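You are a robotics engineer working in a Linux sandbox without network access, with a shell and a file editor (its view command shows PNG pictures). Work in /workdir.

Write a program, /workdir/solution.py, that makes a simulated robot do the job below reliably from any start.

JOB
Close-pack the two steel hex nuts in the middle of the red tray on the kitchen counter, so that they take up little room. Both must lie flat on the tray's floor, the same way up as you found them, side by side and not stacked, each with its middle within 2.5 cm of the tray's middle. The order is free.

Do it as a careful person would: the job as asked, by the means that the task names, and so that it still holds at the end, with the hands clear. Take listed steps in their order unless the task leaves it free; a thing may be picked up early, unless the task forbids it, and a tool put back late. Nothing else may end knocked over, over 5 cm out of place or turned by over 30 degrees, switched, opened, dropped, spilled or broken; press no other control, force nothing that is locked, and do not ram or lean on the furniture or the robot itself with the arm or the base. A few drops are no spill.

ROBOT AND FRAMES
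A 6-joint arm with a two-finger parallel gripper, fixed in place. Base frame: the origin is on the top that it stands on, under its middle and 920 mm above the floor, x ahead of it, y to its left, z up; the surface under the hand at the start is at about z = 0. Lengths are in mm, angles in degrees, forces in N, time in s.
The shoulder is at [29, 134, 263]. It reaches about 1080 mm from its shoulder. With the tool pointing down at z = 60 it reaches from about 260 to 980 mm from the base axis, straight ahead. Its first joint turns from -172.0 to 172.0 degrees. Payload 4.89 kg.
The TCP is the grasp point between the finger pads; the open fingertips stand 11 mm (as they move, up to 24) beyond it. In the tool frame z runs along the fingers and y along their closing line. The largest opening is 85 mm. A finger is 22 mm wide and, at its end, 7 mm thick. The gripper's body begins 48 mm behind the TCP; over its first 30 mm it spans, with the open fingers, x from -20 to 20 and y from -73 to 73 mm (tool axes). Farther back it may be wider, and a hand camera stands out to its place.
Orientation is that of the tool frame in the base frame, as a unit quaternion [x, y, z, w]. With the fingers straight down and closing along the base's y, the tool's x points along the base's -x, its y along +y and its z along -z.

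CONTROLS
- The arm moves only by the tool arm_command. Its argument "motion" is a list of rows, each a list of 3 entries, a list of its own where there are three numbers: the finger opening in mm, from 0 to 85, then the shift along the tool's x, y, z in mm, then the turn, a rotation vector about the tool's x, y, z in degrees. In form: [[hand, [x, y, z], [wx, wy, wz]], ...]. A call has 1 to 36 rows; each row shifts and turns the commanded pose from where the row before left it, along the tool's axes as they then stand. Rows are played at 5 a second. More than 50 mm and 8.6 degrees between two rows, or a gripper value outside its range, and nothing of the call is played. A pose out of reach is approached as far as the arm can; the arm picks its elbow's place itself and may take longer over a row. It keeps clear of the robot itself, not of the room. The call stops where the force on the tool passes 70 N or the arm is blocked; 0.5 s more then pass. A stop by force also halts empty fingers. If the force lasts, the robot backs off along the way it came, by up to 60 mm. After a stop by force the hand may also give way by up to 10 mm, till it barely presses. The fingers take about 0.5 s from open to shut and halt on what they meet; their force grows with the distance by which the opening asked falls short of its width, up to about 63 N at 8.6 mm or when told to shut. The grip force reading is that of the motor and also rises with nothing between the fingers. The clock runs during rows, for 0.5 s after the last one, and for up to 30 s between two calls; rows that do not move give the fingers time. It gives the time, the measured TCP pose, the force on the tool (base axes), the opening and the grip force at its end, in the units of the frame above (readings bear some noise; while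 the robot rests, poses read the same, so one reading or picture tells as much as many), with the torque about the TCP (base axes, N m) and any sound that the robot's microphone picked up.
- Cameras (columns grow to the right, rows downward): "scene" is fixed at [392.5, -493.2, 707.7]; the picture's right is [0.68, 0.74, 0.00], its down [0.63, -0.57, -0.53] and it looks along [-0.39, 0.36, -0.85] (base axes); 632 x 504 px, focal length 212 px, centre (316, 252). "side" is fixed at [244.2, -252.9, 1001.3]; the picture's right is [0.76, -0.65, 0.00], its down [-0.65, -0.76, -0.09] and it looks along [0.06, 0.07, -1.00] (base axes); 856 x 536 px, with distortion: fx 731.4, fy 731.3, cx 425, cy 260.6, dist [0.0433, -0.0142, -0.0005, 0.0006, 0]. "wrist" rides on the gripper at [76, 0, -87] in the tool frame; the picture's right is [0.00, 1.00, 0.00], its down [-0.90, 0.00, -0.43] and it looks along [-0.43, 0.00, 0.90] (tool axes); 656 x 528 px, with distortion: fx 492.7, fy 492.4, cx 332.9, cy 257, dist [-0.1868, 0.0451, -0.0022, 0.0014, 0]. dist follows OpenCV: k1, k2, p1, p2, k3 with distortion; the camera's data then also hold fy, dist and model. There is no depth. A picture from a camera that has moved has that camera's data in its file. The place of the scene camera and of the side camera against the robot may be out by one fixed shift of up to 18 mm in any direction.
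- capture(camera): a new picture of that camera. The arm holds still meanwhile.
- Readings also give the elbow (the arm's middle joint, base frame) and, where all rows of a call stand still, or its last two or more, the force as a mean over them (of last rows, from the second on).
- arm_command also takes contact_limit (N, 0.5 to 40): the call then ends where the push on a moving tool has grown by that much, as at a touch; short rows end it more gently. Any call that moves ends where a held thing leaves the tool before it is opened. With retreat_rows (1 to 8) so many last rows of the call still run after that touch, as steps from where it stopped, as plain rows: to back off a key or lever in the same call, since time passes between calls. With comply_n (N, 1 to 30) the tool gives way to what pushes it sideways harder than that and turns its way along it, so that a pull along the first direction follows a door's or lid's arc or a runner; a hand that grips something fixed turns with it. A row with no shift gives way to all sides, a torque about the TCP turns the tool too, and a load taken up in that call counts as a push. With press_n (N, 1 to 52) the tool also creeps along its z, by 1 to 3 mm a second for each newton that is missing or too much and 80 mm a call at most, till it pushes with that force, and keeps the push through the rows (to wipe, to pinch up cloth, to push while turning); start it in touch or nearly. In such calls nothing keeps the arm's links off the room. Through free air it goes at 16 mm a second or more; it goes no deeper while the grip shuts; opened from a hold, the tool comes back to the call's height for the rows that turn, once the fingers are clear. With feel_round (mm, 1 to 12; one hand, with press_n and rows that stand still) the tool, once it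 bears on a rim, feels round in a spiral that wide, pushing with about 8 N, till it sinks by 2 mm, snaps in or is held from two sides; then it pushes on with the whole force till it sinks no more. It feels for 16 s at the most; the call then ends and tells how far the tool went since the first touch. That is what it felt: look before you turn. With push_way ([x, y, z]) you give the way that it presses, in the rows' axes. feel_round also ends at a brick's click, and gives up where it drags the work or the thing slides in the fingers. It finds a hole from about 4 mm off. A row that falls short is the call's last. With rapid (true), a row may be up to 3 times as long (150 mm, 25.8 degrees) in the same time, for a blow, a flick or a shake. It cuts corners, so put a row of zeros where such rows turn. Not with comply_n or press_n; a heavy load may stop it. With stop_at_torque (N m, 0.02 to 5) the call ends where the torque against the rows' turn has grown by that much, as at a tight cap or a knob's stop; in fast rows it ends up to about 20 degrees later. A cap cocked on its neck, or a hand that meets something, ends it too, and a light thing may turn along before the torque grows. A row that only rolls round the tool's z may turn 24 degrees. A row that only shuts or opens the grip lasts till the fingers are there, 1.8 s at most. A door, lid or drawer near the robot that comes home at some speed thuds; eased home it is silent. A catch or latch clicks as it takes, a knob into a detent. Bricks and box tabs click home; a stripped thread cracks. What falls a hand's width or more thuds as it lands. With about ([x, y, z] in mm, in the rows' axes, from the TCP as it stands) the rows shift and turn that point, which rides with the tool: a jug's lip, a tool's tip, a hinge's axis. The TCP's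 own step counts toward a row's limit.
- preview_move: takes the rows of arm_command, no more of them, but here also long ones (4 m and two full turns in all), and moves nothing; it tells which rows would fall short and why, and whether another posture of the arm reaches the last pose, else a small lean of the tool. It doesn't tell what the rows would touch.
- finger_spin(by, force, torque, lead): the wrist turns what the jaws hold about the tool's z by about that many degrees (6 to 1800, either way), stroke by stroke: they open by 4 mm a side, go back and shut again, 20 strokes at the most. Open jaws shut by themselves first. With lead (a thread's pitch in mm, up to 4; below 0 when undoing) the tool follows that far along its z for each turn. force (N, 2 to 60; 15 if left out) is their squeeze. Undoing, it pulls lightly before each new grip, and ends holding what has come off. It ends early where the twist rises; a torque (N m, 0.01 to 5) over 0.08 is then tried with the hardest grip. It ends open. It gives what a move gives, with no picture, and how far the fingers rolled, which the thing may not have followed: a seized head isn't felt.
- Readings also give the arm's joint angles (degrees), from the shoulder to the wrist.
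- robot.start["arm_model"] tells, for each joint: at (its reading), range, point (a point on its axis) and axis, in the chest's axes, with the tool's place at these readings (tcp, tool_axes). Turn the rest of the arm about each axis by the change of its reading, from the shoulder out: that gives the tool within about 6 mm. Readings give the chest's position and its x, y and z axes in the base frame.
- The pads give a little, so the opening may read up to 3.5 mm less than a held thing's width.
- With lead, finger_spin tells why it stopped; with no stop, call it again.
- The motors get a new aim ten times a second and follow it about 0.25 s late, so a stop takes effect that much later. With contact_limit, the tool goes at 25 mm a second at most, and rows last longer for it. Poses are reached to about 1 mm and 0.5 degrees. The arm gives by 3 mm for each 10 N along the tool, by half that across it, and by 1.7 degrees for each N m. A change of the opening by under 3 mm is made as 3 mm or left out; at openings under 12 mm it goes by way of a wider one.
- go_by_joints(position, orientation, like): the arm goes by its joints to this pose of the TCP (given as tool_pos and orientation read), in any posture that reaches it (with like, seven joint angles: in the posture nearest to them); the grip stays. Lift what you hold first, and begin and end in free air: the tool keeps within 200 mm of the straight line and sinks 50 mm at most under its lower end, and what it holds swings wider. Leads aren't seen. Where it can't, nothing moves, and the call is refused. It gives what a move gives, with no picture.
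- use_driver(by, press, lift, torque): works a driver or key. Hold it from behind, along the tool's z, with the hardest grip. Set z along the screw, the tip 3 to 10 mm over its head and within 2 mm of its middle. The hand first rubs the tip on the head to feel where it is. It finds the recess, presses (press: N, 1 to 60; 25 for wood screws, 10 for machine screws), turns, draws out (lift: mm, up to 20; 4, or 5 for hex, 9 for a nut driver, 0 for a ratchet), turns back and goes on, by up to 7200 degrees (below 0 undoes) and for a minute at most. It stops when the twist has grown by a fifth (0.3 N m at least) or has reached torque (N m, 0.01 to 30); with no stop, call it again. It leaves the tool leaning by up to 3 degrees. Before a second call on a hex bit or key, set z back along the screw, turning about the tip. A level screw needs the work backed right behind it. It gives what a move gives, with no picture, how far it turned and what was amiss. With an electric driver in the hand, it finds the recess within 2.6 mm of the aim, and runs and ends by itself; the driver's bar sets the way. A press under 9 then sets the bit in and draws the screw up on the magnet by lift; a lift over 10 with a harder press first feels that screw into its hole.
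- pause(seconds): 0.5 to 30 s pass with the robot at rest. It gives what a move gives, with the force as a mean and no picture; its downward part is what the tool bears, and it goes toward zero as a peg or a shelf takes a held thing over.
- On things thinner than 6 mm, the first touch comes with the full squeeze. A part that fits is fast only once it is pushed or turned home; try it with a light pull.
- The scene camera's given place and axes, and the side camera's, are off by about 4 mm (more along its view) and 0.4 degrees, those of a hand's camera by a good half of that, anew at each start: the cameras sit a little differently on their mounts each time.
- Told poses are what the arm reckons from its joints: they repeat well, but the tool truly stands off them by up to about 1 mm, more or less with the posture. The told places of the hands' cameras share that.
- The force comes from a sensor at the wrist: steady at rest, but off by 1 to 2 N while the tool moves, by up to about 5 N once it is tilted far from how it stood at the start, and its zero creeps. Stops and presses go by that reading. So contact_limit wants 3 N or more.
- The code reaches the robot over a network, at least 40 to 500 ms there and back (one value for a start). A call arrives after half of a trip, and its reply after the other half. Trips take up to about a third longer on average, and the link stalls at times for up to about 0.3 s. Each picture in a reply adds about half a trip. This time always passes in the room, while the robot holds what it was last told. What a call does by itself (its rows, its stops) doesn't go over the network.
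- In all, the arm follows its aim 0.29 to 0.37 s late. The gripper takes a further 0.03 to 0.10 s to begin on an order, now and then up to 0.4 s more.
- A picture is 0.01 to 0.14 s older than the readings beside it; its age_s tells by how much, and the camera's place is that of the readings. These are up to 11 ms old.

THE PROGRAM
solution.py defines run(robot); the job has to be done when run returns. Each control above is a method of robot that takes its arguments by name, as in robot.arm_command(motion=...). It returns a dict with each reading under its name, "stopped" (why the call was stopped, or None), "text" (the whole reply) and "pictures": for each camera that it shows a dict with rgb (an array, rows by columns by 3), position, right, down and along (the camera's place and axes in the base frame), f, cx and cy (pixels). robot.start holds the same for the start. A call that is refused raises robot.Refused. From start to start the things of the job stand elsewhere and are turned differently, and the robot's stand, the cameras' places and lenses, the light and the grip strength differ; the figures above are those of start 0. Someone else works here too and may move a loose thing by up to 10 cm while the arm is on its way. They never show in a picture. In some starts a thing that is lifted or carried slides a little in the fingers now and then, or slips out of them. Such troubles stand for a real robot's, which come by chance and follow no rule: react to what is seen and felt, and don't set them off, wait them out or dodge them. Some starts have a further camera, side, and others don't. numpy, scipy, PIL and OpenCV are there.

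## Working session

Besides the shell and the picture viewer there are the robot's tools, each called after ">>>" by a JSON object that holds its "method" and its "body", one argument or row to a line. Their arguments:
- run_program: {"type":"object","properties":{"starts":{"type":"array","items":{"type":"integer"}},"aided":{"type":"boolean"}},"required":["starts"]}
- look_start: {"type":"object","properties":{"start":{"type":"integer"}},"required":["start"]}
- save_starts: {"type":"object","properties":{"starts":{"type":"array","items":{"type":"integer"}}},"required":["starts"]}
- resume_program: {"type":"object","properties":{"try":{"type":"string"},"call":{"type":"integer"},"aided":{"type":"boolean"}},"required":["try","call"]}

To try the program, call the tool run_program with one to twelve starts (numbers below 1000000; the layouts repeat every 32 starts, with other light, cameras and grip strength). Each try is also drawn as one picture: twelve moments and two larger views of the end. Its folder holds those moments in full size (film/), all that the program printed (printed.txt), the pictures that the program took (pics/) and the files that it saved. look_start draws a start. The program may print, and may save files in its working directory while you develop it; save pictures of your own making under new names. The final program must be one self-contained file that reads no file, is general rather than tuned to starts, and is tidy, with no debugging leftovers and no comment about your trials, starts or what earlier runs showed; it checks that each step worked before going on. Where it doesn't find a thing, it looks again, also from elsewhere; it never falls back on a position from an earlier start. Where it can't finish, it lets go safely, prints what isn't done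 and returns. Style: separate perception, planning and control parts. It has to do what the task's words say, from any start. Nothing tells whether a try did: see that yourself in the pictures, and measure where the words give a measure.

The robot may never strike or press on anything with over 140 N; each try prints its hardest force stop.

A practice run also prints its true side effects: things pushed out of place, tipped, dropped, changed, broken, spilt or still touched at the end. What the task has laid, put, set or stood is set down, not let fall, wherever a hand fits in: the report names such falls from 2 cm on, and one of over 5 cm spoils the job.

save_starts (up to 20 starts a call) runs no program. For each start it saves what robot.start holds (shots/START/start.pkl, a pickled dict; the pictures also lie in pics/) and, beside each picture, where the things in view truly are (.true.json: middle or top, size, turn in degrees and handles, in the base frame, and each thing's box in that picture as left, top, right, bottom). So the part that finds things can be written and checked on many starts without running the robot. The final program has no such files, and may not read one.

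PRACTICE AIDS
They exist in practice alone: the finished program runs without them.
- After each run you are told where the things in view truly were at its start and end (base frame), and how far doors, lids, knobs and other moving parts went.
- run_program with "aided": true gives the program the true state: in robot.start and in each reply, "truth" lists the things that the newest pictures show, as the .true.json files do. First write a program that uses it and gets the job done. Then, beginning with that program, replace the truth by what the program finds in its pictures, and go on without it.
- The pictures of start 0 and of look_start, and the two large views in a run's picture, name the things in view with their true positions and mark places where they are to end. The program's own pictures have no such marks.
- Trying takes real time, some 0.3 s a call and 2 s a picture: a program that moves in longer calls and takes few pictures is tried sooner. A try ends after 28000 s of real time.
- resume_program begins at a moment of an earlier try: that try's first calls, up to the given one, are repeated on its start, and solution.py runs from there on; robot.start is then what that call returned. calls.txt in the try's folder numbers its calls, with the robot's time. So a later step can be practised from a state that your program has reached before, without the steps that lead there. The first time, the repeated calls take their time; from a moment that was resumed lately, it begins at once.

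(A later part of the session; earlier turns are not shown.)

```bash
cd /workdir; cat > summ.py <<'E'
import pickle,json,glob,os,numpy as np
for s in sorted(int(x) for x in os.listdir('shots')):
    d=pickle.load(open(f'shots/{s}/start.pkl','rb'))
    th={}
    for f in glob.glob(f'shots/{s}/pics/*.true.json'):
        for t in json.load(open(f))['things']:
            th[(t['name'],tuple(t.get('centre',t.get('top'))))]=t
    print(s,list(d['pictures']),d['tool_pos'],d['joint angles'],'scene',d['pictures']['scene']['position'],d['pictures']['scene']['f'],d['pictures']['scene']['rgb'].shape)
    for k,t in th.items():
        if 'nut' in k[0] or 'glass tray' in k[0]: print('    ',{a:b for a,b in t.items() if a not in('box',)})
    print('    ',sorted(set(k[0] for k in th)))
E
python3 summ.py
```

```text
0 ['scene', 'wrist', 'side'] [127.4, 56.1, 353.5] [13.2, -41.3, 0.0, 129.4, 56.2, 113.0, -0.9] scene [ 392.5 -493.2  707.7] 211.8 (504, 632, 3)
     {'name': 'axle nut', 'centre': [390.0, -310.0, 8.0], 'size': [19.0, 22.0, 9.0], 'yaw': 15.0, 'tilt': 0, 'foot_top_z': [4.0, 13.0]}
     {'name': 'glass tray', 'top': [430.0, -390.0, 4.0], 'size': [264.0, 234.0], 'yaw': 90.0}
     {'name': 'axle nut', 'centre': [390.0, -470.0, 8.0], 'size': [19.0, 22.0, 9.0], 'yaw': 45.0, 'tilt': 0, 'foot_top_z': [4.0, 13.0]}
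     ['axle nut', 'glass tray', 'mug', 'spice jar', 'stacking tray', 'storage jar', 'storage jar lid']
1 ['scene', 'wrist', 'side'] [465.3, -73.5, 291.8] [-29.2, -10.0, 0.0, 122.1, 112.2, 90.1, -29.4] scene [ 233.1 -494.7  551. ] 293.1 (504, 632, 3)
     {'name': 'axle nut', 'centre': [490.0, -260.0, 8.0], 'size': [19.0, 22.0, 9.0], 'yaw': 15.0, 'tilt': 0, 'foot_top_z': [4.0, 13.0]}
     {'name': 'glass tray', 'top': [530.0, -340.0, 4.0], 'size': [264.0, 234.0], 'yaw': 90.0}
     {'name': 'axle nut', 'centre': [490.0, -420.0, 8.0], 'size': [19.0, 22.0, 9.0], 'yaw': 45.0, 'tilt': 0, 'foot_top_z': [4.0, 13.0]}
     {'name': 'glass tray', 'centre': [530.0, -340.0, 9.0], 'size': [270.0, 240.0, 18.0], 'yaw': 90.0, 'tilt': 0, 'foot_top_z': [0.0, 18.0]}
     ['axle nut', 'glass tray', 'plastic bowl', 'plate']
2 ['scene', 'wrist', 'side'] [602.7, -115.5, 282.8] [-26.0, 10.7, 0.0, 102.7, 113.4, 90.0, -26.0] scene [ 229.7 -644.2  708.6] 299.9 (504, 632, 3)
     {'name': 'axle nut', 'centre': [390.0, -260.0, 8.0], 'size': [19.0, 22.0, 9.0], 'yaw': 15.0, 'tilt': 0, 'foot_top_z': [4.0, 13.0]}
     {'name': 'glass tray', 'top': [430.0, -340.0, 4.0], 'size': [264.0, 234.0], 'yaw': 90.0}
     {'name': 'axle nut', 'centre': [390.0, -420.0, 8.0], 'size': [19.0, 22.0, 9.0], 'yaw': 45.0, 'tilt': 0, 'foot_top_z': [4.0, 13.0]}
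     ['axle nut', 'glass tray', 'juice jug', 'plastic bowl', 'plate', 'serving spoon']
3 ['scene', 'wrist', 'side'] [166.8, -542.4, 253.4] [-92.9, 12.2, 0.0, 105.6, 117.8, 90.0, -92.9] scene [ 395.2 -644.6  546.2] 300.9 (504, 632, 3)
     {'name': 'axle nut', 'centre': [440.0, -260.0, 8.0], 'size': [19.0, 22.0, 9.0], 'yaw': 15.0, 'tilt': 0, 'foot_top_z': [4.0, 13.0]}
     {'name': 'glass tray', 'top': [480.0, -340.0, 4.0], 'size': [264.0, 234.0], 'yaw': 90.0}
     {'name': 'axle nut', 'centre': [440.0, -420.0, 8.0], 'size': [19.0, 22.0, 9.0], 'yaw': 45.0, 'tilt': 0, 'foot_top_z': [4.0, 13.0]}
     {'name': 'glass tray', 'centre': [480.0, -340.0, 9.0], 'size': [270.0, 240.0, 18.0], 'yaw': 90.0, 'tilt': 0, 'foot_top_z': [0.0, 18.0]}
     ['axle nut', 'cleaning cloth', 'glass tray']
4 ['scene', 'wrist', 'side'] [494.7, -298.5, 249.1] [-49.2, 9.2, 0.0, 110.0, 119.2, 90.0, -49.2] scene [ 230.8 -643.7  549.5] 271.4 (504, 632, 3)
     {'name': 'axle nut', 'centre': [490.0, -260.0, 8.0], 'size': [19.0, 22.0, 9.0], 'yaw': 15.0, 'tilt': 0, 'foot_top_z': [4.0, 13.0]}
     {'name': 'glass tray', 'top': [530.0, -340.0, 4.0], 'size': [264.0, 234.0], 'yaw': 90.0}
     {'name': 'axle nut', 'centre': [490.0, -420.0, 8.0], 'size': [19.0, 22.0, 9.0], 'yaw': 45.0, 'tilt': 0, 'foot_top_z': [4.0, 13.0]}
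     {'name': 'glass tray', 'centre': [530.0, -340.0, 9.0], 'size': [270.0, 240.0, 18.0], 'yaw': 90.0, 'tilt': 0, 'foot_top_z': [0.0, 18.0]}
     ['axle nut', 'cleaning cloth', 'clear tub', 'glass tray', 'juice jug', 'plastic bowl', 'plate', 'serving spoon', 'wooden paddle']
5 ['scene', 'wrist', 'side'] [224.1, -535.7, 280.0] [-86.8, 11.5, 0.0, 102.1, 113.6, 90.0, -86.8] scene [ 393.9 -642.9  547.2] 274.9 (504, 632, 3)
     {'name': 'axle nut', 'centre': [390.0, -260.0, 8.0], 'size': [19.0, 22.0, 9.0], 'yaw': 15.0, 'tilt': 0, 'foot_top_z': [4.0, 13.0]}
     {'name': 'glass tray', 'top': [430.0, -340.0, 4.0], 'size': [264.0, 234.0], 'yaw': 90.0}
     {'name': 'axle nut', 'centre': [390.0, -420.0, 8.0], 'size': [19.0, 22.0, 9.0], 'yaw': 45.0, 'tilt': 0, 'foot_top_z': [4.0, 13.0]}
     {'name': 'glass tray', 'centre': [430.0, -340.0, 9.0], 'size': [270.0, 240.0, 18.0], 'yaw': 90.0, 'tilt': 0, 'foot_top_z': [0.0, 18.0]}
     ['axle nut', 'cleaning cloth', 'glass tray']
6 ['scene', 'wrist', 'side'] [448.4, -276.6, 225.1] [-51.8, 4.4, 0.0, 119.7, 124.2, 90.0, -51.7] scene [ 229.4 -649.8  707.2] 276.0 (504, 632, 3)
     {'name': 'axle nut', 'centre': [440.0, -260.0, 8.0], 'size': [19.0, 22.0, 9.0], 'yaw': 15.0, 'tilt': 0, 'foot_top_z': [4.0, 13.0]}
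     {'name': 'glass tray', 'top': [480.0, -340.0, 4.0], 'size': [264.0, 234.0], 'yaw': 90.0}
     {'name': 'axle nut', 'centre': [440.0, -420.0, 8.0], 'size': [19.0, 22.0, 9.0], 'yaw': 45.0, 'tilt': 0, 'foot_top_z': [4.0, 13.0]}
     {'name': 'glass tray', 'centre': [480.0, -340.0, 9.0], 'size': [270.0, 240.0, 18.0], 'yaw': 90.0, 'tilt': 0, 'foot_top_z': [0.0, 18.0]}
     ['axle nut', 'cleaning cloth', 'clear tub', 'glass tray', 'juice jug', 'plastic bowl', 'plate', 'serving spoon', 'utensil crock', 'wooden paddle']
7 ['scene', 'wrist', 'side'] [572.5, 88.7, 244.0] [-5.1, 8.8, 0.0, 111.3, 120.1, 89.9, -5.1] scene [ 227.7 -639.1  550.2] 251.6 (504, 632, 3)
     {'name': 'axle nut', 'centre': [489.0, -260.0, 8.0], 'size': [19.0, 22.0, 9.0], 'yaw': 15.0, 'tilt': 0, 'foot_top_z': [4.0, 13.0]}
     {'name': 'glass tray', 'top': [529.0, -340.0, 4.0], 'size': [264.0, 234.0], 'yaw': 90.0}
     {'name': 'axle nut', 'centre': [489.0, -420.0, 8.0], 'size': [19.0, 22.0, 9.0], 'yaw': 45.0, 'tilt': 0, 'foot_top_z': [4.0, 13.0]}
     ['axle nut', 'glass tray', 'mug', 'plastic bowl', 'plate', 'spice jar']
8 ['scene', 'wrist', 'side'] [501.1, -54.1, 265.7] [-24.5, -3.3, 0.0, 120.5, 117.1, 90.0, -24.5] scene [ 228.6 -639.1  550.8] 297.7 (504, 632, 3)
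     {'name': 'axle nut', 'centre': [390.0, -260.0, 8.0], 'size': [19.0, 22.0, 9.0], 'yaw': 15.0, 'tilt': 0, 'foot_top_z': [4.0, 13.0]}
     {'name': 'glass tray', 'top': [430.0, -340.0, 4.0], 'size': [264.0, 234.0], 'yaw': 90.0}
     {'name': 'axle nut', 'centre': [390.0, -420.0, 8.0], 'size': [19.0, 22.0, 9.0], 'yaw': 45.0, 'tilt': 0, 'foot_top_z': [4.0, 13.0]}
     ['axle nut', 'glass tray', 'plastic bowl', 'plate']
9 ['scene', 'wrist', 'side'] [148.9, -508.6, 240.9] [-95.1, 8.4, 0.0, 112.4, 120.8, 90.0, -95.2] scene [ 394.8 -640.7  548. ] 304.4 (504, 632, 3)
     {'name': 'axle nut', 'centre': [440.0, -260.0, 8.0], 'size': [19.0, 22.0, 9.0], 'yaw': 15.0, 'tilt': 0, 'foot_top_z': [4.0, 13.0]}
     {'name': 'glass tray', 'top': [480.0, -340.0, 4.0], 'size': [264.0, 234.0], 'yaw': 90.0}
     {'name': 'axle nut', 'centre': [440.0, -420.0, 8.0], 'size': [19.0, 22.0, 9.0], 'yaw': 45.0, 'tilt': 0, 'foot_top_z': [4.0, 13.0]}
     {'name': 'glass tray', 'centre': [480.0, -340.0, 9.0], 'size': [270.0, 240.0, 18.0], 'yaw': 90.0, 'tilt': 0, 'foot_top_z': [0.0, 18.0]}
     ['axle nut', 'cleaning cloth', 'glass tray']
10 ['scene', 'wrist', 'side'] [532.0, -84.6, 239.7] [-26.4, 3.6, 0.0, 118.0, 121.6, 90.0, -26.4] scene [  63.8 -642.6  553. ] 317.5 (504, 632, 3)
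     {'name': 'axle nut', 'centre': [390.0, -260.0, 8.0], 'size': [19.0, 22.0, 9.0], 'yaw': 15.0, 'tilt': 0, 'foot_top_z': [4.0, 13.0]}
     {'name': 'glass tray', 'top': [430.0, -340.0, 4.0], 'size': [264.0, 234.0], 'yaw': 90.0}
     {'name': 'axle nut', 'centre': [390.0, -420.0, 8.0], 'size': [19.0, 22.0, 9.0], 'yaw': 45.0, 'tilt': 0, 'foot_top_z': [4.0, 13.0]}
     ['axle nut', 'glass tray', 'juice jug', 'plastic bowl', 'plate']
11 ['scene', 'wrist', 'side'] [462.9, -190.6, 253.5] [-42.9, -2.3, 0.0, 121.7, 119.4, 89.9, -42.8] scene [  59.3 -644.5  708.1] 298.5 (504, 632, 3)
     {'name': 'axle nut', 'centre': [440.0, -260.0, 8.0], 'size': [19.0, 22.0, 9.0], 'yaw': 15.0, 'tilt': 0, 'foot_top_z': [4.0, 13.0]}
     {'name': 'glass tray', 'top': [480.0, -340.0, 4.0], 'size': [264.0, 234.0], 'yaw': 90.0}
     {'name': 'axle nut', 'centre': [440.0, -420.0, 8.0], 'size': [19.0, 22.0, 9.0], 'yaw': 45.0, 'tilt': 0, 'foot_top_z': [4.0, 13.0]}
     {'name': 'glass tray', 'centre': [480.0, -340.0, 9.0], 'size': [270.0, 240.0, 18.0], 'yaw': 90.0, 'tilt': 0, 'foot_top_z': [0.0, 18.0]}
     ['axle nut', 'glass tray', 'juice jug', 'plastic bowl', 'plate', 'serving spoon']
12 ['scene', 'wrist', 'side'] [555.2, -121.4, 270.8] [-29.0, 5.4, 0.0, 110.9, 116.3, 90.0, -29.0] scene [ 221.8 -492.1  706.7] 310.1 (504, 632, 3)
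     {'name': 'axle nut', 'centre': [390.0, -260.0, 8.0], 'size': [19.0, 22.0, 9.0], 'yaw': 15.0, 'tilt': 0, 'foot_top_z': [4.0, 13.0]}
     {'name': 'glass tray', 'top': [430.0, -340.0, 4.0], 'size': [264.0, 234.0], 'yaw': 90.0}
     {'name': 'axle nut', 'centre': [390.0, -420.0, 8.0], 'size': [19.0, 22.0, 9.0], 'yaw': 45.0, 'tilt': 0, 'foot_top_z': [4.0, 13.0]}
     {'name': 'glass tray', 'centre': [430.0, -340.0, 9.0], 'size': [270.0, 240.0, 18.0], 'yaw': 90.0, 'tilt': 0, 'foot_top_z': [0.0, 18.0]}
     ['axle nut', 'glass tray', 'juice jug', 'plastic bowl', 'plate', 'serving spoon', 'wooden paddle']
13 ['scene', 'wrist', 'side'] [92.2, -617.4, 244.2] [-99.5, 21.0, 0.0, 95.3, 116.3, 90.0, -99.5] scene [ 394.  -496.   706.2] 270.9 (504, 632, 3)
     {'name': 'axle nut', 'centre': [440.0, -260.0, 8.0], 'size': [19.0, 22.0, 9.0], 'yaw': 15.0, 'tilt': 0, 'foot_top_z': [4.0, 13.0]}
     {'name': 'glass tray', 'top': [480.0, -340.0, 4.0], 'size': [264.0, 234.0], 'yaw': 90.0}
     {'name': 'axle nut', 'centre': [440.0, -420.0, 8.0], 'size': [19.0, 22.0, 9.0], 'yaw': 45.0, 'tilt': 0, 'foot_top_z': [4.0, 13.0]}
     ['axle nut', 'glass tray']
14 ['scene', 'wrist', 'side'] [227.1, -518.2, 206.8] [-86.4, 14.6, 0.0, 110.5, 125.1, 90.0, -86.4] scene [ 395.5 -639.2  548.7] 305.2 (504, 632, 3)
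     {'name': 'axle nut', 'centre': [390.0, -260.0, 8.0], 'size': [19.0, 22.0, 9.0], 'yaw': 15.0, 'tilt': 0, 'foot_top_z': [4.0, 13.0]}
     {'name': 'glass tray', 'top': [430.0, -340.0, 4.0], 'size': [264.0, 234.0], 'yaw': 90.0}
     {'name': 'axle nut', 'centre': [390.0, -420.0, 8.0], 'size': [19.0, 22.0, 9.0], 'yaw': 45.0, 'tilt': 0, 'foot_top_z': [4.0, 13.0]}
     {'name': 'glass tray', 'centre': [430.0, -340.0, 9.0], 'size': [270.0, 240.0, 18.0], 'yaw': 90.0, 'tilt': 0, 'foot_top_z': [0.0, 18.0]}
     ['axle nut', 'cleaning cloth', 'clear tub', 'glass tray']
15 ['scene', 'wrist', 'side'] [463.1, -344.0, 231.0] [-55.1, 10.8, 0.0, 111.2, 122.1, 90.0, -55.1] scene [  65.  -642.9  554.4] 320.8 (504, 632, 3)
     {'name': 'axle nut', 'centre': [440.0, -260.0, 8.0], 'size': [19.0, 22.0, 9.0], 'yaw': 15.0, 'tilt': 0, 'foot_top_z': [4.0, 13.0]}
     {'name': 'glass tray', 'top': [480.0, -340.0, 4.0], 'size': [264.0, 234.0], 'yaw': 90.0}
     {'name': 'axle nut', 'centre': [440.0, -420.0, 8.0], 'size': [19.0, 22.0, 9.0], 'yaw': 45.0, 'tilt': 0, 'foot_top_z': [4.0, 13.0]}
     {'name': 'glass tray', 'centre': [480.0, -340.0, 9.0], 'size': [270.0, 240.0, 18.0], 'yaw': 90.0, 'tilt': 0, 'foot_top_z': [0.0, 18.0]}
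     ['axle nut', 'cleaning cloth', 'clear tub', 'glass tray', 'juice jug', 'plate', 'serving spoon', 'teaspoon', 'utensil crock', 'wooden paddle']
16 ['scene', 'wrist', 'side'] [458.0, -258.8, 232.4] [-49.4, 3.5, 0.0, 119.3, 122.8, 90.0, -49.4] scene [ 230.2 -642.4  549.6] 269.7 (504, 632, 3)
     {'name': 'axle nut', 'centre': [440.0, -260.0, 8.0], 'size': [19.0, 22.0, 9.0], 'yaw': 15.0, 'tilt': 0, 'foot_top_z': [4.0, 13.0]}
     {'name': 'glass tray', 'top': [480.0, -340.0, 4.0], 'size': [264.0, 234.0], 'yaw': 90.0}
     {'name': 'axle nut', 'centre': [440.0, -420.0, 8.0], 'size': [19.0, 22.0, 9.0], 'yaw': 45.0, 'tilt': 0, 'foot_top_z': [4.0, 13.0]}
     {'name': 'glass tray', 'centre': [480.0, -340.0, 9.0], 'size': [270.0, 240.0, 18.0], 'yaw': 90.0, 'tilt': 0, 'foot_top_z': [0.0, 18.0]}
     ['axle nut', 'cleaning cloth', 'clear tub', 'glass tray', 'juice jug', 'plastic bowl', 'plate', 'serving spoon', 'utensil crock', 'wooden paddle']
17 ['scene', 'wrist', 'side'] [200.2, -611.0, 261.7] [-89.4, 21.0, 0.0, 92.4, 113.5, 90.0, -89.5] scene [ 393.7 -646.4  546.2] 279.7 (504, 632, 3)
     {'name': 'axle nut', 'centre': [440.0, -260.0, 8.0], 'size': [19.0, 22.0, 9.0], 'yaw': 15.0, 'tilt': 0, 'foot_top_z': [4.0, 13.0]}
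     {'name': 'glass tray', 'top': [480.0, -340.0, 4.0], 'size': [264.0, 234.0], 'yaw': 90.0}
     {'name': 'axle nut', 'centre': [440.0, -420.0, 8.0], 'size': [19.0, 22.0, 9.0], 'yaw': 45.0, 'tilt': 0, 'foot_top_z': [4.0, 13.0]}
     ['axle nut', 'cleaning cloth', 'glass tray']
18 ['scene', 'wrist', 'side'] [194.1, -457.1, 218.5] [-90.0, 4.9, 0.0, 120.2, 125.2, 90.0, -90.0] scene [ 398.6 -636.3  550.7] 274.6 (504, 632, 3)
     {'name': 'axle nut', 'centre': [440.0, -260.0, 8.0], 'size': [19.0, 22.0, 9.0], 'yaw': 15.0, 'tilt': 0, 'foot_top_z': [4.0, 13.0]}
     {'name': 'glass tray', 'top': [480.0, -340.0, 4.0], 'size': [264.0, 234.0], 'yaw': 90.0}
     {'name': 'axle nut', 'centre': [440.0, -420.0, 8.0], 'size': [19.0, 22.0, 9.0], 'yaw': 45.0, 'tilt': 0, 'foot_top_z': [4.0, 13.0]}
     {'name': 'glass tray', 'centre': [480.0, -340.0, 9.0], 'size': [270.0, 240.0, 18.0], 'yaw': 90.0, 'tilt': 0, 'foot_top_z': [0.0, 18.0]}
     ['axle nut', 'cleaning cloth', 'glass tray']
19 ['scene', 'wrist', 'side'] [298.6, -383.1, 212.7] [-75.3, 2.1, 0.0, 124.3, 126.4, 90.0, -75.3] scene [ 396.2 -642.7  546.7] 240.0 (504, 632, 3)
     {'name': 'axle nut', 'centre': [440.0, -260.0, 8.0], 'size': [19.0, 22.0, 9.0], 'yaw': 15.0, 'tilt': 0, 'foot_top_z': [4.0, 13.0]}
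     {'name': 'glass tray', 'top': [480.0, -340.0, 4.0], 'size': [264.0, 234.0], 'yaw': 90.0}
     {'name': 'axle nut', 'centre': [440.0, -420.0, 8.0], 'size': [19.0, 22.0, 9.0], 'yaw': 45.0, 'tilt': 0, 'foot_top_z': [4.0, 13.0]}
     {'name': 'glass tray', 'centre': [480.0, -340.0, 9.0], 'size': [270.0, 240.0, 18.0], 'yaw': 90.0, 'tilt': 0, 'foot_top_z': [0.0, 18.0]}
     ['axle nut', 'cleaning cloth', 'glass tray', 'juice jug']
20 ['scene', 'wrist', 'side'] [175.7, -455.3, 284.7] [-92.3, -1.0, 0.0, 115.3, 114.3, 90.0, -92.3] scene [ 395.9 -645.8  705.7] 245.6 (504, 632, 3)
     {'name': 'axle nut', 'centre': [440.0, -260.0, 8.0], 'size': [19.0, 22.0, 9.0], 'yaw': 15.0, 'tilt': 0, 'foot_top_z': [4.0, 13.0]}
     {'name': 'glass tray', 'top': [480.0, -340.0, 4.0], 'size': [264.0, 234.0], 'yaw': 90.0}
     {'name': 'axle nut', 'centre': [440.0, -420.0, 8.0], 'size': [19.0, 22.0, 9.0], 'yaw': 45.0, 'tilt': 0, 'foot_top_z': [4.0, 13.0]}
     {'name': 'glass tray', 'centre': [480.0, -340.0, 9.0], 'size': [270.0, 240.0, 18.0], 'yaw': 90.0, 'tilt': 0, 'foot_top_z': [0.0, 18.0]}
     ['axle nut', 'glass tray']
21 ['scene', 'wrist', 'side'] [327.1, -517.4, 292.8] [-76.0, 13.7, 0.0, 97.4, 111.1, 90.0, -76.0] scene [ 402.4 -644.5  545.7] 275.4 (504, 632, 3)
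     {'name': 'axle nut', 'centre': [440.0, -260.0, 8.0], 'size': [19.0, 22.0, 9.0], 'yaw': 15.0, 'tilt': 0, 'foot_top_z': [4.0, 13.0]}
     {'name': 'glass tray', 'top': [480.0, -340.0, 4.0], 'size': [264.0, 234.0], 'yaw': 90.0}
     {'name': 'axle nut', 'centre': [440.0, -420.0, 8.0], 'size': [19.0, 22.0, 9.0], 'yaw': 45.0, 'tilt': 0, 'foot_top_z': [4.0, 13.0]}
     {'name': 'glass tray', 'centre': [480.0, -340.0, 9.0], 'size': [270.0, 240.0, 18.0], 'yaw': 90.0, 'tilt': 0, 'foot_top_z': [0.0, 18.0]}
     ['axle nut', 'cleaning cloth', 'clear tub', 'glass tray', 'juice jug']
22 ['scene', 'wrist', 'side'] [536.8, -51.4, 273.4] [-22.4, 1.1, 0.0, 115.0, 116.1, 90.0, -22.4] scene [ 407.4 -639.7  549.6] 252.3 (504, 632, 3)
     {'name': 'axle nut', 'centre': [440.0, -260.0, 8.0], 'size': [19.0, 22.0, 9.0], 'yaw': 15.0, 'tilt': 0, 'foot_top_z': [4.0, 13.0]}
     {'name': 'glass tray', 'top': [480.0, -340.0, 4.0], 'size': [264.0, 234.0], 'yaw': 90.0}
     {'name': 'axle nut', 'centre': [440.0, -420.0, 8.0], 'size': [19.0, 22.0, 9.0], 'yaw': 45.0, 'tilt': 0, 'foot_top_z': [4.0, 13.0]}
     ['axle nut', 'glass tray', 'plastic bowl', 'plate']
23 ['scene', 'wrist', 'side'] [364.2, -354.2, 250.0] [-66.0, 1.0, 0.0, 119.0, 120.1, 90.0, -66.0] scene [  64.8 -492.4  554.3] 266.7 (504, 632, 3)
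     {'name': 'axle nut', 'centre': [440.0, -260.0, 8.0], 'size': [19.0, 22.0, 9.0], 'yaw': 15.0, 'tilt': 0, 'foot_top_z': [4.0, 13.0]}
     {'name': 'glass tray', 'top': [480.0, -340.0, 4.0], 'size': [264.0, 234.0], 'yaw': 90.0}
     {'name': 'axle nut', 'centre': [440.0, -420.0, 8.0], 'size': [19.0, 22.0, 9.0], 'yaw': 45.0, 'tilt': 0, 'foot_top_z': [4.0, 13.0]}
     {'name': 'glass tray', 'centre': [480.0, -340.0, 9.0], 'size': [270.0, 240.0, 18.0], 'yaw': 90.0, 'tilt': 0, 'foot_top_z': [0.0, 18.0]}
     ['axle nut', 'cleaning cloth', 'clear tub', 'glass tray', 'juice jug', 'serving spoon']
24 ['scene', 'wrist', 'side'] [528.9, -371.3, 282.4] [-51.3, 16.3, 0.0, 95.6, 111.9, 90.0, -51.3] scene [  64.1 -643.3  552.7] 325.4 (504, 632, 3)
     {'name': 'axle nut', 'centre': [440.0, -260.0, 8.0], 'size': [19.0, 22.0, 9.0], 'yaw': 15.0, 'tilt': 0, 'foot_top_z': [4.0, 13.0]}
     {'name': 'glass tray', 'top': [480.0, -340.0, 4.0], 'size': [264.0, 234.0], 'yaw': 90.0}
     {'name': 'axle nut', 'centre': [440.0, -420.0, 8.0], 'size': [19.0, 22.0, 9.0], 'yaw': 45.0, 'tilt': 0, 'foot_top_z': [4.0, 13.0]}
     {'name': 'glass tray', 'centre': [480.0, -340.0, 9.0], 'size': [270.0, 240.0, 18.0], 'yaw': 90.0, 'tilt': 0, 'foot_top_z': [0.0, 18.0]}
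     ['axle nut', 'cleaning cloth', 'clear tub', 'glass tray', 'juice jug', 'plastic bowl', 'plate', 'serving spoon', 'teaspoon', 'utensil crock', 'wooden paddle']
25 ['scene', 'wrist', 'side'] [75.2, -457.9, 293.8] [-105.2, -3.2, 0.0, 115.9, 112.7, 89.9, -105.1] scene [ 394.3 -641.9  547.6] 250.9 (504, 632, 3)
     {'name': 'axle nut', 'centre': [440.0, -260.0, 8.0], 'size': [19.0, 22.0, 9.0], 'yaw': 15.0, 'tilt': 0, 'foot_top_z': [4.0, 13.0]}
     {'name': 'glass tray', 'top': [480.0, -340.0, 4.0], 'size': [264.0, 234.0], 'yaw': 90.0}
     {'name': 'axle nut', 'centre': [440.0, -420.0, 8.0], 'size': [19.0, 22.0, 9.0], 'yaw': 45.0, 'tilt': 0, 'foot_top_z': [4.0, 13.0]}
     ['axle nut', 'glass tray']
26 ['scene', 'wrist', 'side'] [124.6, -629.5, 265.0] [-96.4, 21.6, 0.0, 91.0, 112.7, 89.9, -96.4] scene [ 391.  -644.2  548.1] 214.6 (504, 632, 3)
     {'name': 'axle nut', 'centre': [440.0, -260.0, 8.0], 'size': [19.0, 22.0, 9.0], 'yaw': 15.0, 'tilt': 0, 'foot_top_z': [4.0, 13.0]}
     {'name': 'glass tray', 'top': [480.0, -340.0, 4.0], 'size': [264.0, 234.0], 'yaw': 90.0}
     {'name': 'axle nut', 'centre': [440.0, -420.0, 8.0], 'size': [19.0, 22.0, 9.0], 'yaw': 45.0, 'tilt': 0, 'foot_top_z': [4.0, 13.0]}
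     ['axle nut', 'glass tray']
27 ['scene', 'wrist', 'side'] [342.9, -317.9, 276.5] [-66.7, -6.9, 0.0, 122.0, 115.1, 90.0, -66.7] scene [ 231.6 -644.4  549.8] 289.8 (504, 632, 3)
     {'name': 'axle nut', 'centre': [440.0, -260.0, 8.0], 'size': [19.0, 22.0, 9.0], 'yaw': 15.0, 'tilt': 0, 'foot_top_z': [4.0, 13.0]}
     {'name': 'glass tray', 'top': [480.0, -340.0, 4.0], 'size': [264.0, 234.0], 'yaw': 90.0}
     {'name': 'axle nut', 'centre': [440.0, -420.0, 8.0], 'size': [19.0, 22.0, 9.0], 'yaw': 45.0, 'tilt': 0, 'foot_top_z': [4.0, 13.0]}
     {'name': 'glass tray', 'centre': [480.0, -340.0, 9.0], 'size': [270.0, 240.0, 18.0], 'yaw': 90.0, 'tilt': 0, 'foot_top_z': [0.0, 18.0]}
     ['axle nut', 'cleaning cloth', 'glass tray', 'juice jug']
28 ['scene', 'wrist', 'side'] [126.0, -456.5, 293.7] [-98.6, -2.7, 0.0, 115.5, 112.9, 90.0, -98.6] scene [ 392.8 -639.8  549.4] 247.4 (504, 632, 3)
     {'name': 'axle nut', 'centre': [440.0, -260.0, 8.0], 'size': [19.0, 22.0, 9.0], 'yaw': 15.0, 'tilt': 0, 'foot_top_z': [4.0, 13.0]}
     {'name': 'glass tray', 'top': [480.0, -340.0, 4.0], 'size': [264.0, 234.0], 'yaw': 90.0}
     {'name': 'axle nut', 'centre': [440.0, -420.0, 8.0], 'size': [19.0, 22.0, 9.0], 'yaw': 45.0, 'tilt': 0, 'foot_top_z': [4.0, 13.0]}
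     ['axle nut', 'glass tray']
29 ['scene', 'wrist', 'side'] [433.0, -106.1, 238.2] [-36.1, -9.8, 0.0, 130.7, 120.9, 89.9, -35.9] scene [ 221.3 -641.4  706.9] 244.4 (504, 632, 3)
     {'name': 'axle nut', 'centre': [440.0, -260.0, 8.0], 'size': [19.0, 22.0, 9.0], 'yaw': 15.0, 'tilt': 0, 'foot_top_z': [4.0, 13.0]}
     {'name': 'glass tray', 'top': [480.0, -340.0, 4.0], 'size': [264.0, 234.0], 'yaw': 90.0}
     {'name': 'axle nut', 'centre': [440.0, -420.0, 8.0], 'size': [19.0, 22.0, 9.0], 'yaw': 45.0, 'tilt': 0, 'foot_top_z': [4.0, 13.0]}
     {'name': 'glass tray', 'centre': [480.0, -340.0, 9.0], 'size': [270.0, 240.0, 18.0], 'yaw': 90.0, 'tilt': 0, 'foot_top_z': [0.0, 18.0]}
     ['axle nut', 'glass tray', 'juice jug', 'plastic bowl', 'plate']
30 ['scene', 'wrist', 'side'] [592.6, -53.7, 224.7] [-20.3, 12.0, 0.0, 110.7, 122.7, 90.0, -20.2] scene [ 399.9 -489.3  548.1] 236.3 (504, 632, 3)
     {'name': 'axle nut', 'centre': [440.0, -260.0, 8.0], 'size': [19.0, 22.0, 9.0], 'yaw': 15.0, 'tilt': 0, 'foot_top_z': [4.0, 13.0]}
     {'name': 'glass tray', 'top': [480.0, -340.0, 4.0], 'size': [264.0, 234.0], 'yaw': 90.0}
     {'name': 'axle nut', 'centre': [440.0, -420.0, 8.0], 'size': [19.0, 22.0, 9.0], 'yaw': 45.0, 'tilt': 0, 'foot_top_z': [4.0, 13.0]}
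     ['axle nut', 'glass tray', 'plastic bowl', 'plate']
31 ['scene', 'wrist', 'side'] [549.3, -112.6, 295.3] [-28.4, 2.9, 0.0, 109.6, 112.6, 90.1, -28.3] scene [ 228.8 -496.4  707.3] 276.9 (504, 632, 3)
     {'name': 'axle nut', 'centre': [440.0, -260.0, 8.0], 'size': [19.0, 22.0, 9.0], 'yaw': 15.0, 'tilt': 0, 'foot_top_z': [4.0, 13.0]}
     {'name': 'glass tray', 'top': [480.0, -340.0, 4.0], 'size': [264.0, 234.0], 'yaw': 90.0}
     {'name': 'axle nut', 'centre': [440.0, -420.0, 8.0], 'size': [19.0, 22.0, 9.0], 'yaw': 45.0, 'tilt': 0, 'foot_top_z': [4.0, 13.0]}
     ['axle nut', 'glass tray', 'juice jug', 'plastic bowl', 'plate']
32 ['scene', 'wrist', 'side'] [127.7, 55.9, 353.0] [13.2, -41.2, 0.0, 129.4, 56.2, 113.1, -0.8] scene [ 391.2 -643.   708.4] 234.6 (504, 632, 3)
     {'name': 'axle nut', 'centre': [390.0, -310.0, 8.0], 'size': [19.0, 22.0, 9.0], 'yaw': 15.0, 'tilt': 0, 'foot_top_z': [4.0, 13.0]}
     {'name': 'glass tray', 'top': [430.0, -390.0, 4.0], 'size': [264.0, 234.0], 'yaw': 90.0}
     {'name': 'axle nut', 'centre': [390.0, -470.0, 8.0], 'size': [19.0, 22.0, 9.0], 'yaw': 45.0, 'tilt': 0, 'foot_top_z': [4.0, 13.0]}
     ['axle nut', 'glass tray', 'mug', 'spice jar', 'stacking tray', 'storage jar', 'storage jar lid']
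33 ['scene', 'wrist', 'side'] [537.3, -325.2, 242.2] [-47.6, 16.2, 0.0, 102.3, 118.5, 90.0, -47.6] scene [  54.4 -638.2  709.5] 311.1 (504, 632, 3)
     {'name': 'axle nut', 'centre': [489.0, -260.0, 8.0], 'size': [19.0, 22.0, 9.0], 'yaw': 15.0, 'tilt': 0, 'foot_top_z': [4.0, 13.0]}
     {'name': 'glass tray', 'top': [529.0, -340.0, 4.0], 'size': [264.0, 234.0], 'yaw': 90.0}
     {'name': 'axle nut', 'centre': [489.0, -420.0, 8.0], 'size': [19.0, 22.0, 9.0], 'yaw': 45.0, 'tilt': 0, 'foot_top_z': [4.0, 13.0]}
     {'name': 'glass tray', 'centre': [529.0, -340.0, 9.0], 'size': [270.0, 240.0, 18.0], 'yaw': 90.0, 'tilt': 0, 'foot_top_z': [0.0, 18.0]}
     ['axle nut', 'cleaning cloth', 'clear tub', 'glass tray', 'juice jug', 'plastic bowl', 'plate', 'serving spoon', 'utensil crock', 'wooden paddle']
34 ['scene', 'wrist', 'side'] [256.3, -535.0, 283.6] [-83.4, 12.6, 0.0, 100.3, 112.9, 90.0, -83.4] scene [ 393.7 -641.3  548.1] 266.3 (504, 632, 3)
     {'name': 'axle nut', 'centre': [390.0, -260.0, 8.0], 'size': [19.0, 22.0, 9.0], 'yaw': 15.0, 'tilt': 0, 'foot_top_z': [4.0, 13.0]}
     {'name': 'glass tray', 'top': [430.0, -340.0, 4.0], 'size': [264.0, 234.0], 'yaw': 90.0}
     {'name': 'axle nut', 'centre': [390.0, -420.0, 8.0], 'size': [19.0, 22.0, 9.0], 'yaw': 45.0, 'tilt': 0, 'foot_top_z': [4.0, 13.0]}
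     {'name': 'glass tray', 'centre': [430.0, -340.0, 9.0], 'size': [270.0, 240.0, 18.0], 'yaw': 90.0, 'tilt': 0, 'foot_top_z': [0.0, 18.0]}
     ['axle nut', 'cleaning cloth', 'clear tub', 'glass tray']
35 ['scene', 'wrist', 'side'] [400.9, -233.5, 258.5] [-53.3, -7.5, 0.0, 125.5, 118.0, 90.0, -53.3] scene [ 229.7 -497.1  707.7] 294.9 (504, 632, 3)
     {'name': 'axle nut', 'centre': [440.0, -260.0, 8.0], 'size': [19.0, 22.0, 9.0], 'yaw': 15.0, 'tilt': 0, 'foot_top_z': [4.0, 13.0]}
     {'name': 'glass tray', 'top': [480.0, -340.0, 4.0], 'size': [264.0, 234.0], 'yaw': 90.0}
     {'name': 'axle nut', 'centre': [440.0, -420.0, 8.0], 'size': [19.0, 22.0, 9.0], 'yaw': 45.0, 'tilt': 0, 'foot_top_z': [4.0, 13.0]}
     {'name': 'glass tray', 'centre': [480.0, -340.0, 9.0], 'size': [270.0, 240.0, 18.0], 'yaw': 90.0, 'tilt': 0, 'foot_top_z': [0.0, 18.0]}
     ['axle nut', 'glass tray', 'juice jug', 'plastic bowl', 'serving spoon']
36 ['scene', 'wrist', 'side'] [576.7, -81.3, 247.1] [-23.7, 9.0, 0.0, 110.7, 119.7, 90.0, -23.7] scene [  61.8 -492.   551.1] 271.8 (504, 632, 3)
     {'name': 'axle nut', 'centre': [489.0, -260.0, 8.0], 'size': [19.0, 22.0, 9.0], 'yaw': 15.0, 'tilt': 0, 'foot_top_z': [4.0, 13.0]}
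     {'name': 'glass tray', 'top': [529.0, -340.0, 4.0], 'size': [264.0, 234.0], 'yaw': 90.0}
     {'name': 'axle nut', 'centre': [489.0, -420.0, 8.0], 'size': [19.0, 22.0, 9.0], 'yaw': 45.0, 'tilt': 0, 'foot_top_z': [4.0, 13.0]}
     {'name': 'glass tray', 'centre': [529.0, -340.0, 9.0], 'size': [270.0, 240.0, 18.0], 'yaw': 90.0, 'tilt': 0, 'foot_top_z': [0.0, 18.0]}
     ['axle nut', 'glass tray', 'juice jug', 'plastic bowl', 'plate']
37 ['scene', 'wrist', 'side'] [481.0, -272.0, 261.3] [-48.4, 5.0, 0.0, 112.8, 117.7, 90.0, -48.3] scene [ 229.  -500.9  707.1] 272.3 (504, 632, 3)
     {'name': 'axle nut', 'centre': [390.0, -260.0, 8.0], 'size': [19.0, 22.0, 9.0], 'yaw': 15.0, 'tilt': 0, 'foot_top_z': [4.0, 13.0]}
     {'name': 'glass tray', 'top': [430.0, -340.0, 4.0], 'size': [264.0, 234.0], 'yaw': 90.0}
     {'name': 'axle nut', 'centre': [390.0, -420.0, 8.0], 'size': [19.0, 22.0, 9.0], 'yaw': 45.0, 'tilt': 0, 'foot_top_z': [4.0, 13.0]}
     {'name': 'glass tray', 'centre': [430.0, -340.0, 9.0], 'size': [270.0, 240.0, 18.0], 'yaw': 90.0, 'tilt': 0, 'foot_top_z': [0.0, 18.0]}
     ['axle nut', 'clear tub', 'glass tray', 'juice jug', 'plastic bowl', 'plate', 'serving spoon', 'utensil crock', 'wooden paddle']
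38 ['scene', 'wrist', 'side'] [636.5, -75.2, 283.6] [-20.7, 14.1, 0.0, 98.3, 112.3, 90.1, -21.0] scene [ 232.7 -642.8  551.4] 297.8 (504, 632, 3)
     {'name': 'axle nut', 'centre': [440.0, -260.0, 8.0], 'size': [19.0, 22.0, 9.0], 'yaw': 15.0, 'tilt': 0, 'foot_top_z': [4.0, 13.0]}
     {'name': 'glass tray', 'top': [480.0, -340.0, 4.0], 'size': [264.0, 234.0], 'yaw': 90.0}
     {'name': 'axle nut', 'centre': [440.0, -420.0, 8.0], 'size': [19.0, 22.0, 9.0], 'yaw': 45.0, 'tilt': 0, 'foot_top_z': [4.0, 13.0]}
     ['axle nut', 'glass tray', 'plastic bowl', 'plate', 'serving spoon']
39 ['scene', 'wrist', 'side'] [293.6, -505.9, 236.5] [-79.1, 13.9, 0.0, 106.3, 120.2, 90.0, -79.1] scene [ 402.5 -640.9  547.3] 256.0 (504, 632, 3)
     {'name': 'axle nut', 'centre': [490.0, -260.0, 8.0], 'size': [19.0, 22.0, 9.0], 'yaw': 15.0, 'tilt': 0, 'foot_top_z': [4.0, 13.0]}
     {'name': 'glass tray', 'top': [530.0, -340.0, 4.0], 'size': [264.0, 234.0], 'yaw': 90.0}
     {'name': 'axle nut', 'centre': [490.0, -420.0, 8.0], 'size': [19.0, 22.0, 9.0], 'yaw': 45.0, 'tilt': 0, 'foot_top_z': [4.0, 13.0]}
     {'name': 'glass tray', 'centre': [530.0, -340.0, 9.0], 'size': [270.0, 240.0, 18.0], 'yaw': 90.0, 'tilt': 0, 'foot_top_z': [0.0, 18.0]}
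     ['axle nut', 'cleaning cloth', 'glass tray']
```

```bash
cd /workdir; cat > mont.py <<'E'
import cv2,numpy as np,sys
def mont(files,out,cols=4,w=480,labels=None):
    ims=[]
    for i,f in enumerate(files):
        im=cv2.imread(f) if isinstance(f,str) else f
        im=cv2.resize(im,(w,int(w*im.shape[0]/im.shape[1])),interpolation=cv2.INTER_AREA if w<im.shape[1] else cv2.INTER_CUBIC)
        cv2.putText(im,str(labels[i]) if labels else (f if isinstance(f,str) else str(i)),(3,14),0,0.45,(0,255,255),1)
        ims.append(im)
    h=max(i.shape[0] for i in ims)
    ims=[np.pad(i,((0,h-i.shape[0]),(0,0),(0,0))) for i in ims]
    while len(ims)%cols: ims.append(np.zeros_like(ims[0]))
    cv2.imwrite(out,np.vstack([np.hstack(ims[i:i+cols]) for i in range(0,len(ims),cols)]))
if __name__=='__main__':
    mont(sys.argv[4:],sys.argv[1],int(sys.argv[2]),int(sys.argv[3]))
E
python3 mont.py m1.png 4 480 $(for i in 1 2 3 4 5 6 7 8 9 10 11 12 13 14 15 16; do echo shots/$i/pics/000_scene.png; done)
python3 mont.py m2.png 4 480 $(for i in 1 2 3 4 5 6 7 8 9 10 11 12 13 14 15 16; do echo shots/$i/pics/000_wrist.png; done)
python3 mont.py m3.png 4 480 $(for i in 1 2 3 4 5 6 7 8 9 10 11 12 13 14 15 16; do echo shots/$i/pics/000_side.png; done)
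python3 - <<'E'
import json,glob
th={}
for s in (15,24,16,22,7,11):
  for f in glob.glob(f'shots/{s}/pics/*.true.json'):
    for t in json.load(open(f))['things']:
        if 'centre' in t: th[(s,t['name'],tuple(t['centre']))]=t
for k,t in th.items():
    if k[0] in (24,7): print(k,t['size'],t['foot_top_z'])
E
```

```text
(24, 'axle nut', (440.0, -260.0, 8.0)) [19.0, 22.0, 9.0] [4.0, 13.0]
(24, 'axle nut', (440.0, -420.0, 8.0)) [19.0, 22.0, 9.0] [4.0, 13.0]
(24, 'juice jug', (688.0, -390.0, 95.0)) [171.0, 118.0, 190.0] [0.0, 190.0]
(24, 'glass tray', (480.0, -340.0, 9.0)) [270.0, 240.0, 18.0] [0.0, 18.0]
(24, 'serving spoon', (807.0, -358.0, 163.0)) [56.0, 8.0, 320.0] [5.0, 321.0]
(24, 'clear tub', (700.0, -570.0, 63.0)) [136.0, 136.0, 125.0] [0.0, 125.0]
(24, 'wooden paddle', (851.0, -416.0, 141.0)) [60.0, 6.0, 310.0] [5.0, 277.0]
(24, 'plate', (835.0, -173.0, 359.0)) [210.0, 210.0, 21.0] [253.0, 464.0]
(24, 'serving spoon', (894.0, -358.0, 179.0)) [56.0, 8.0, 350.0] [5.0, 352.0]Traceback (most recent call last):
  File "<stdin>", line 8, in <module>
KeyError: 'size'
```

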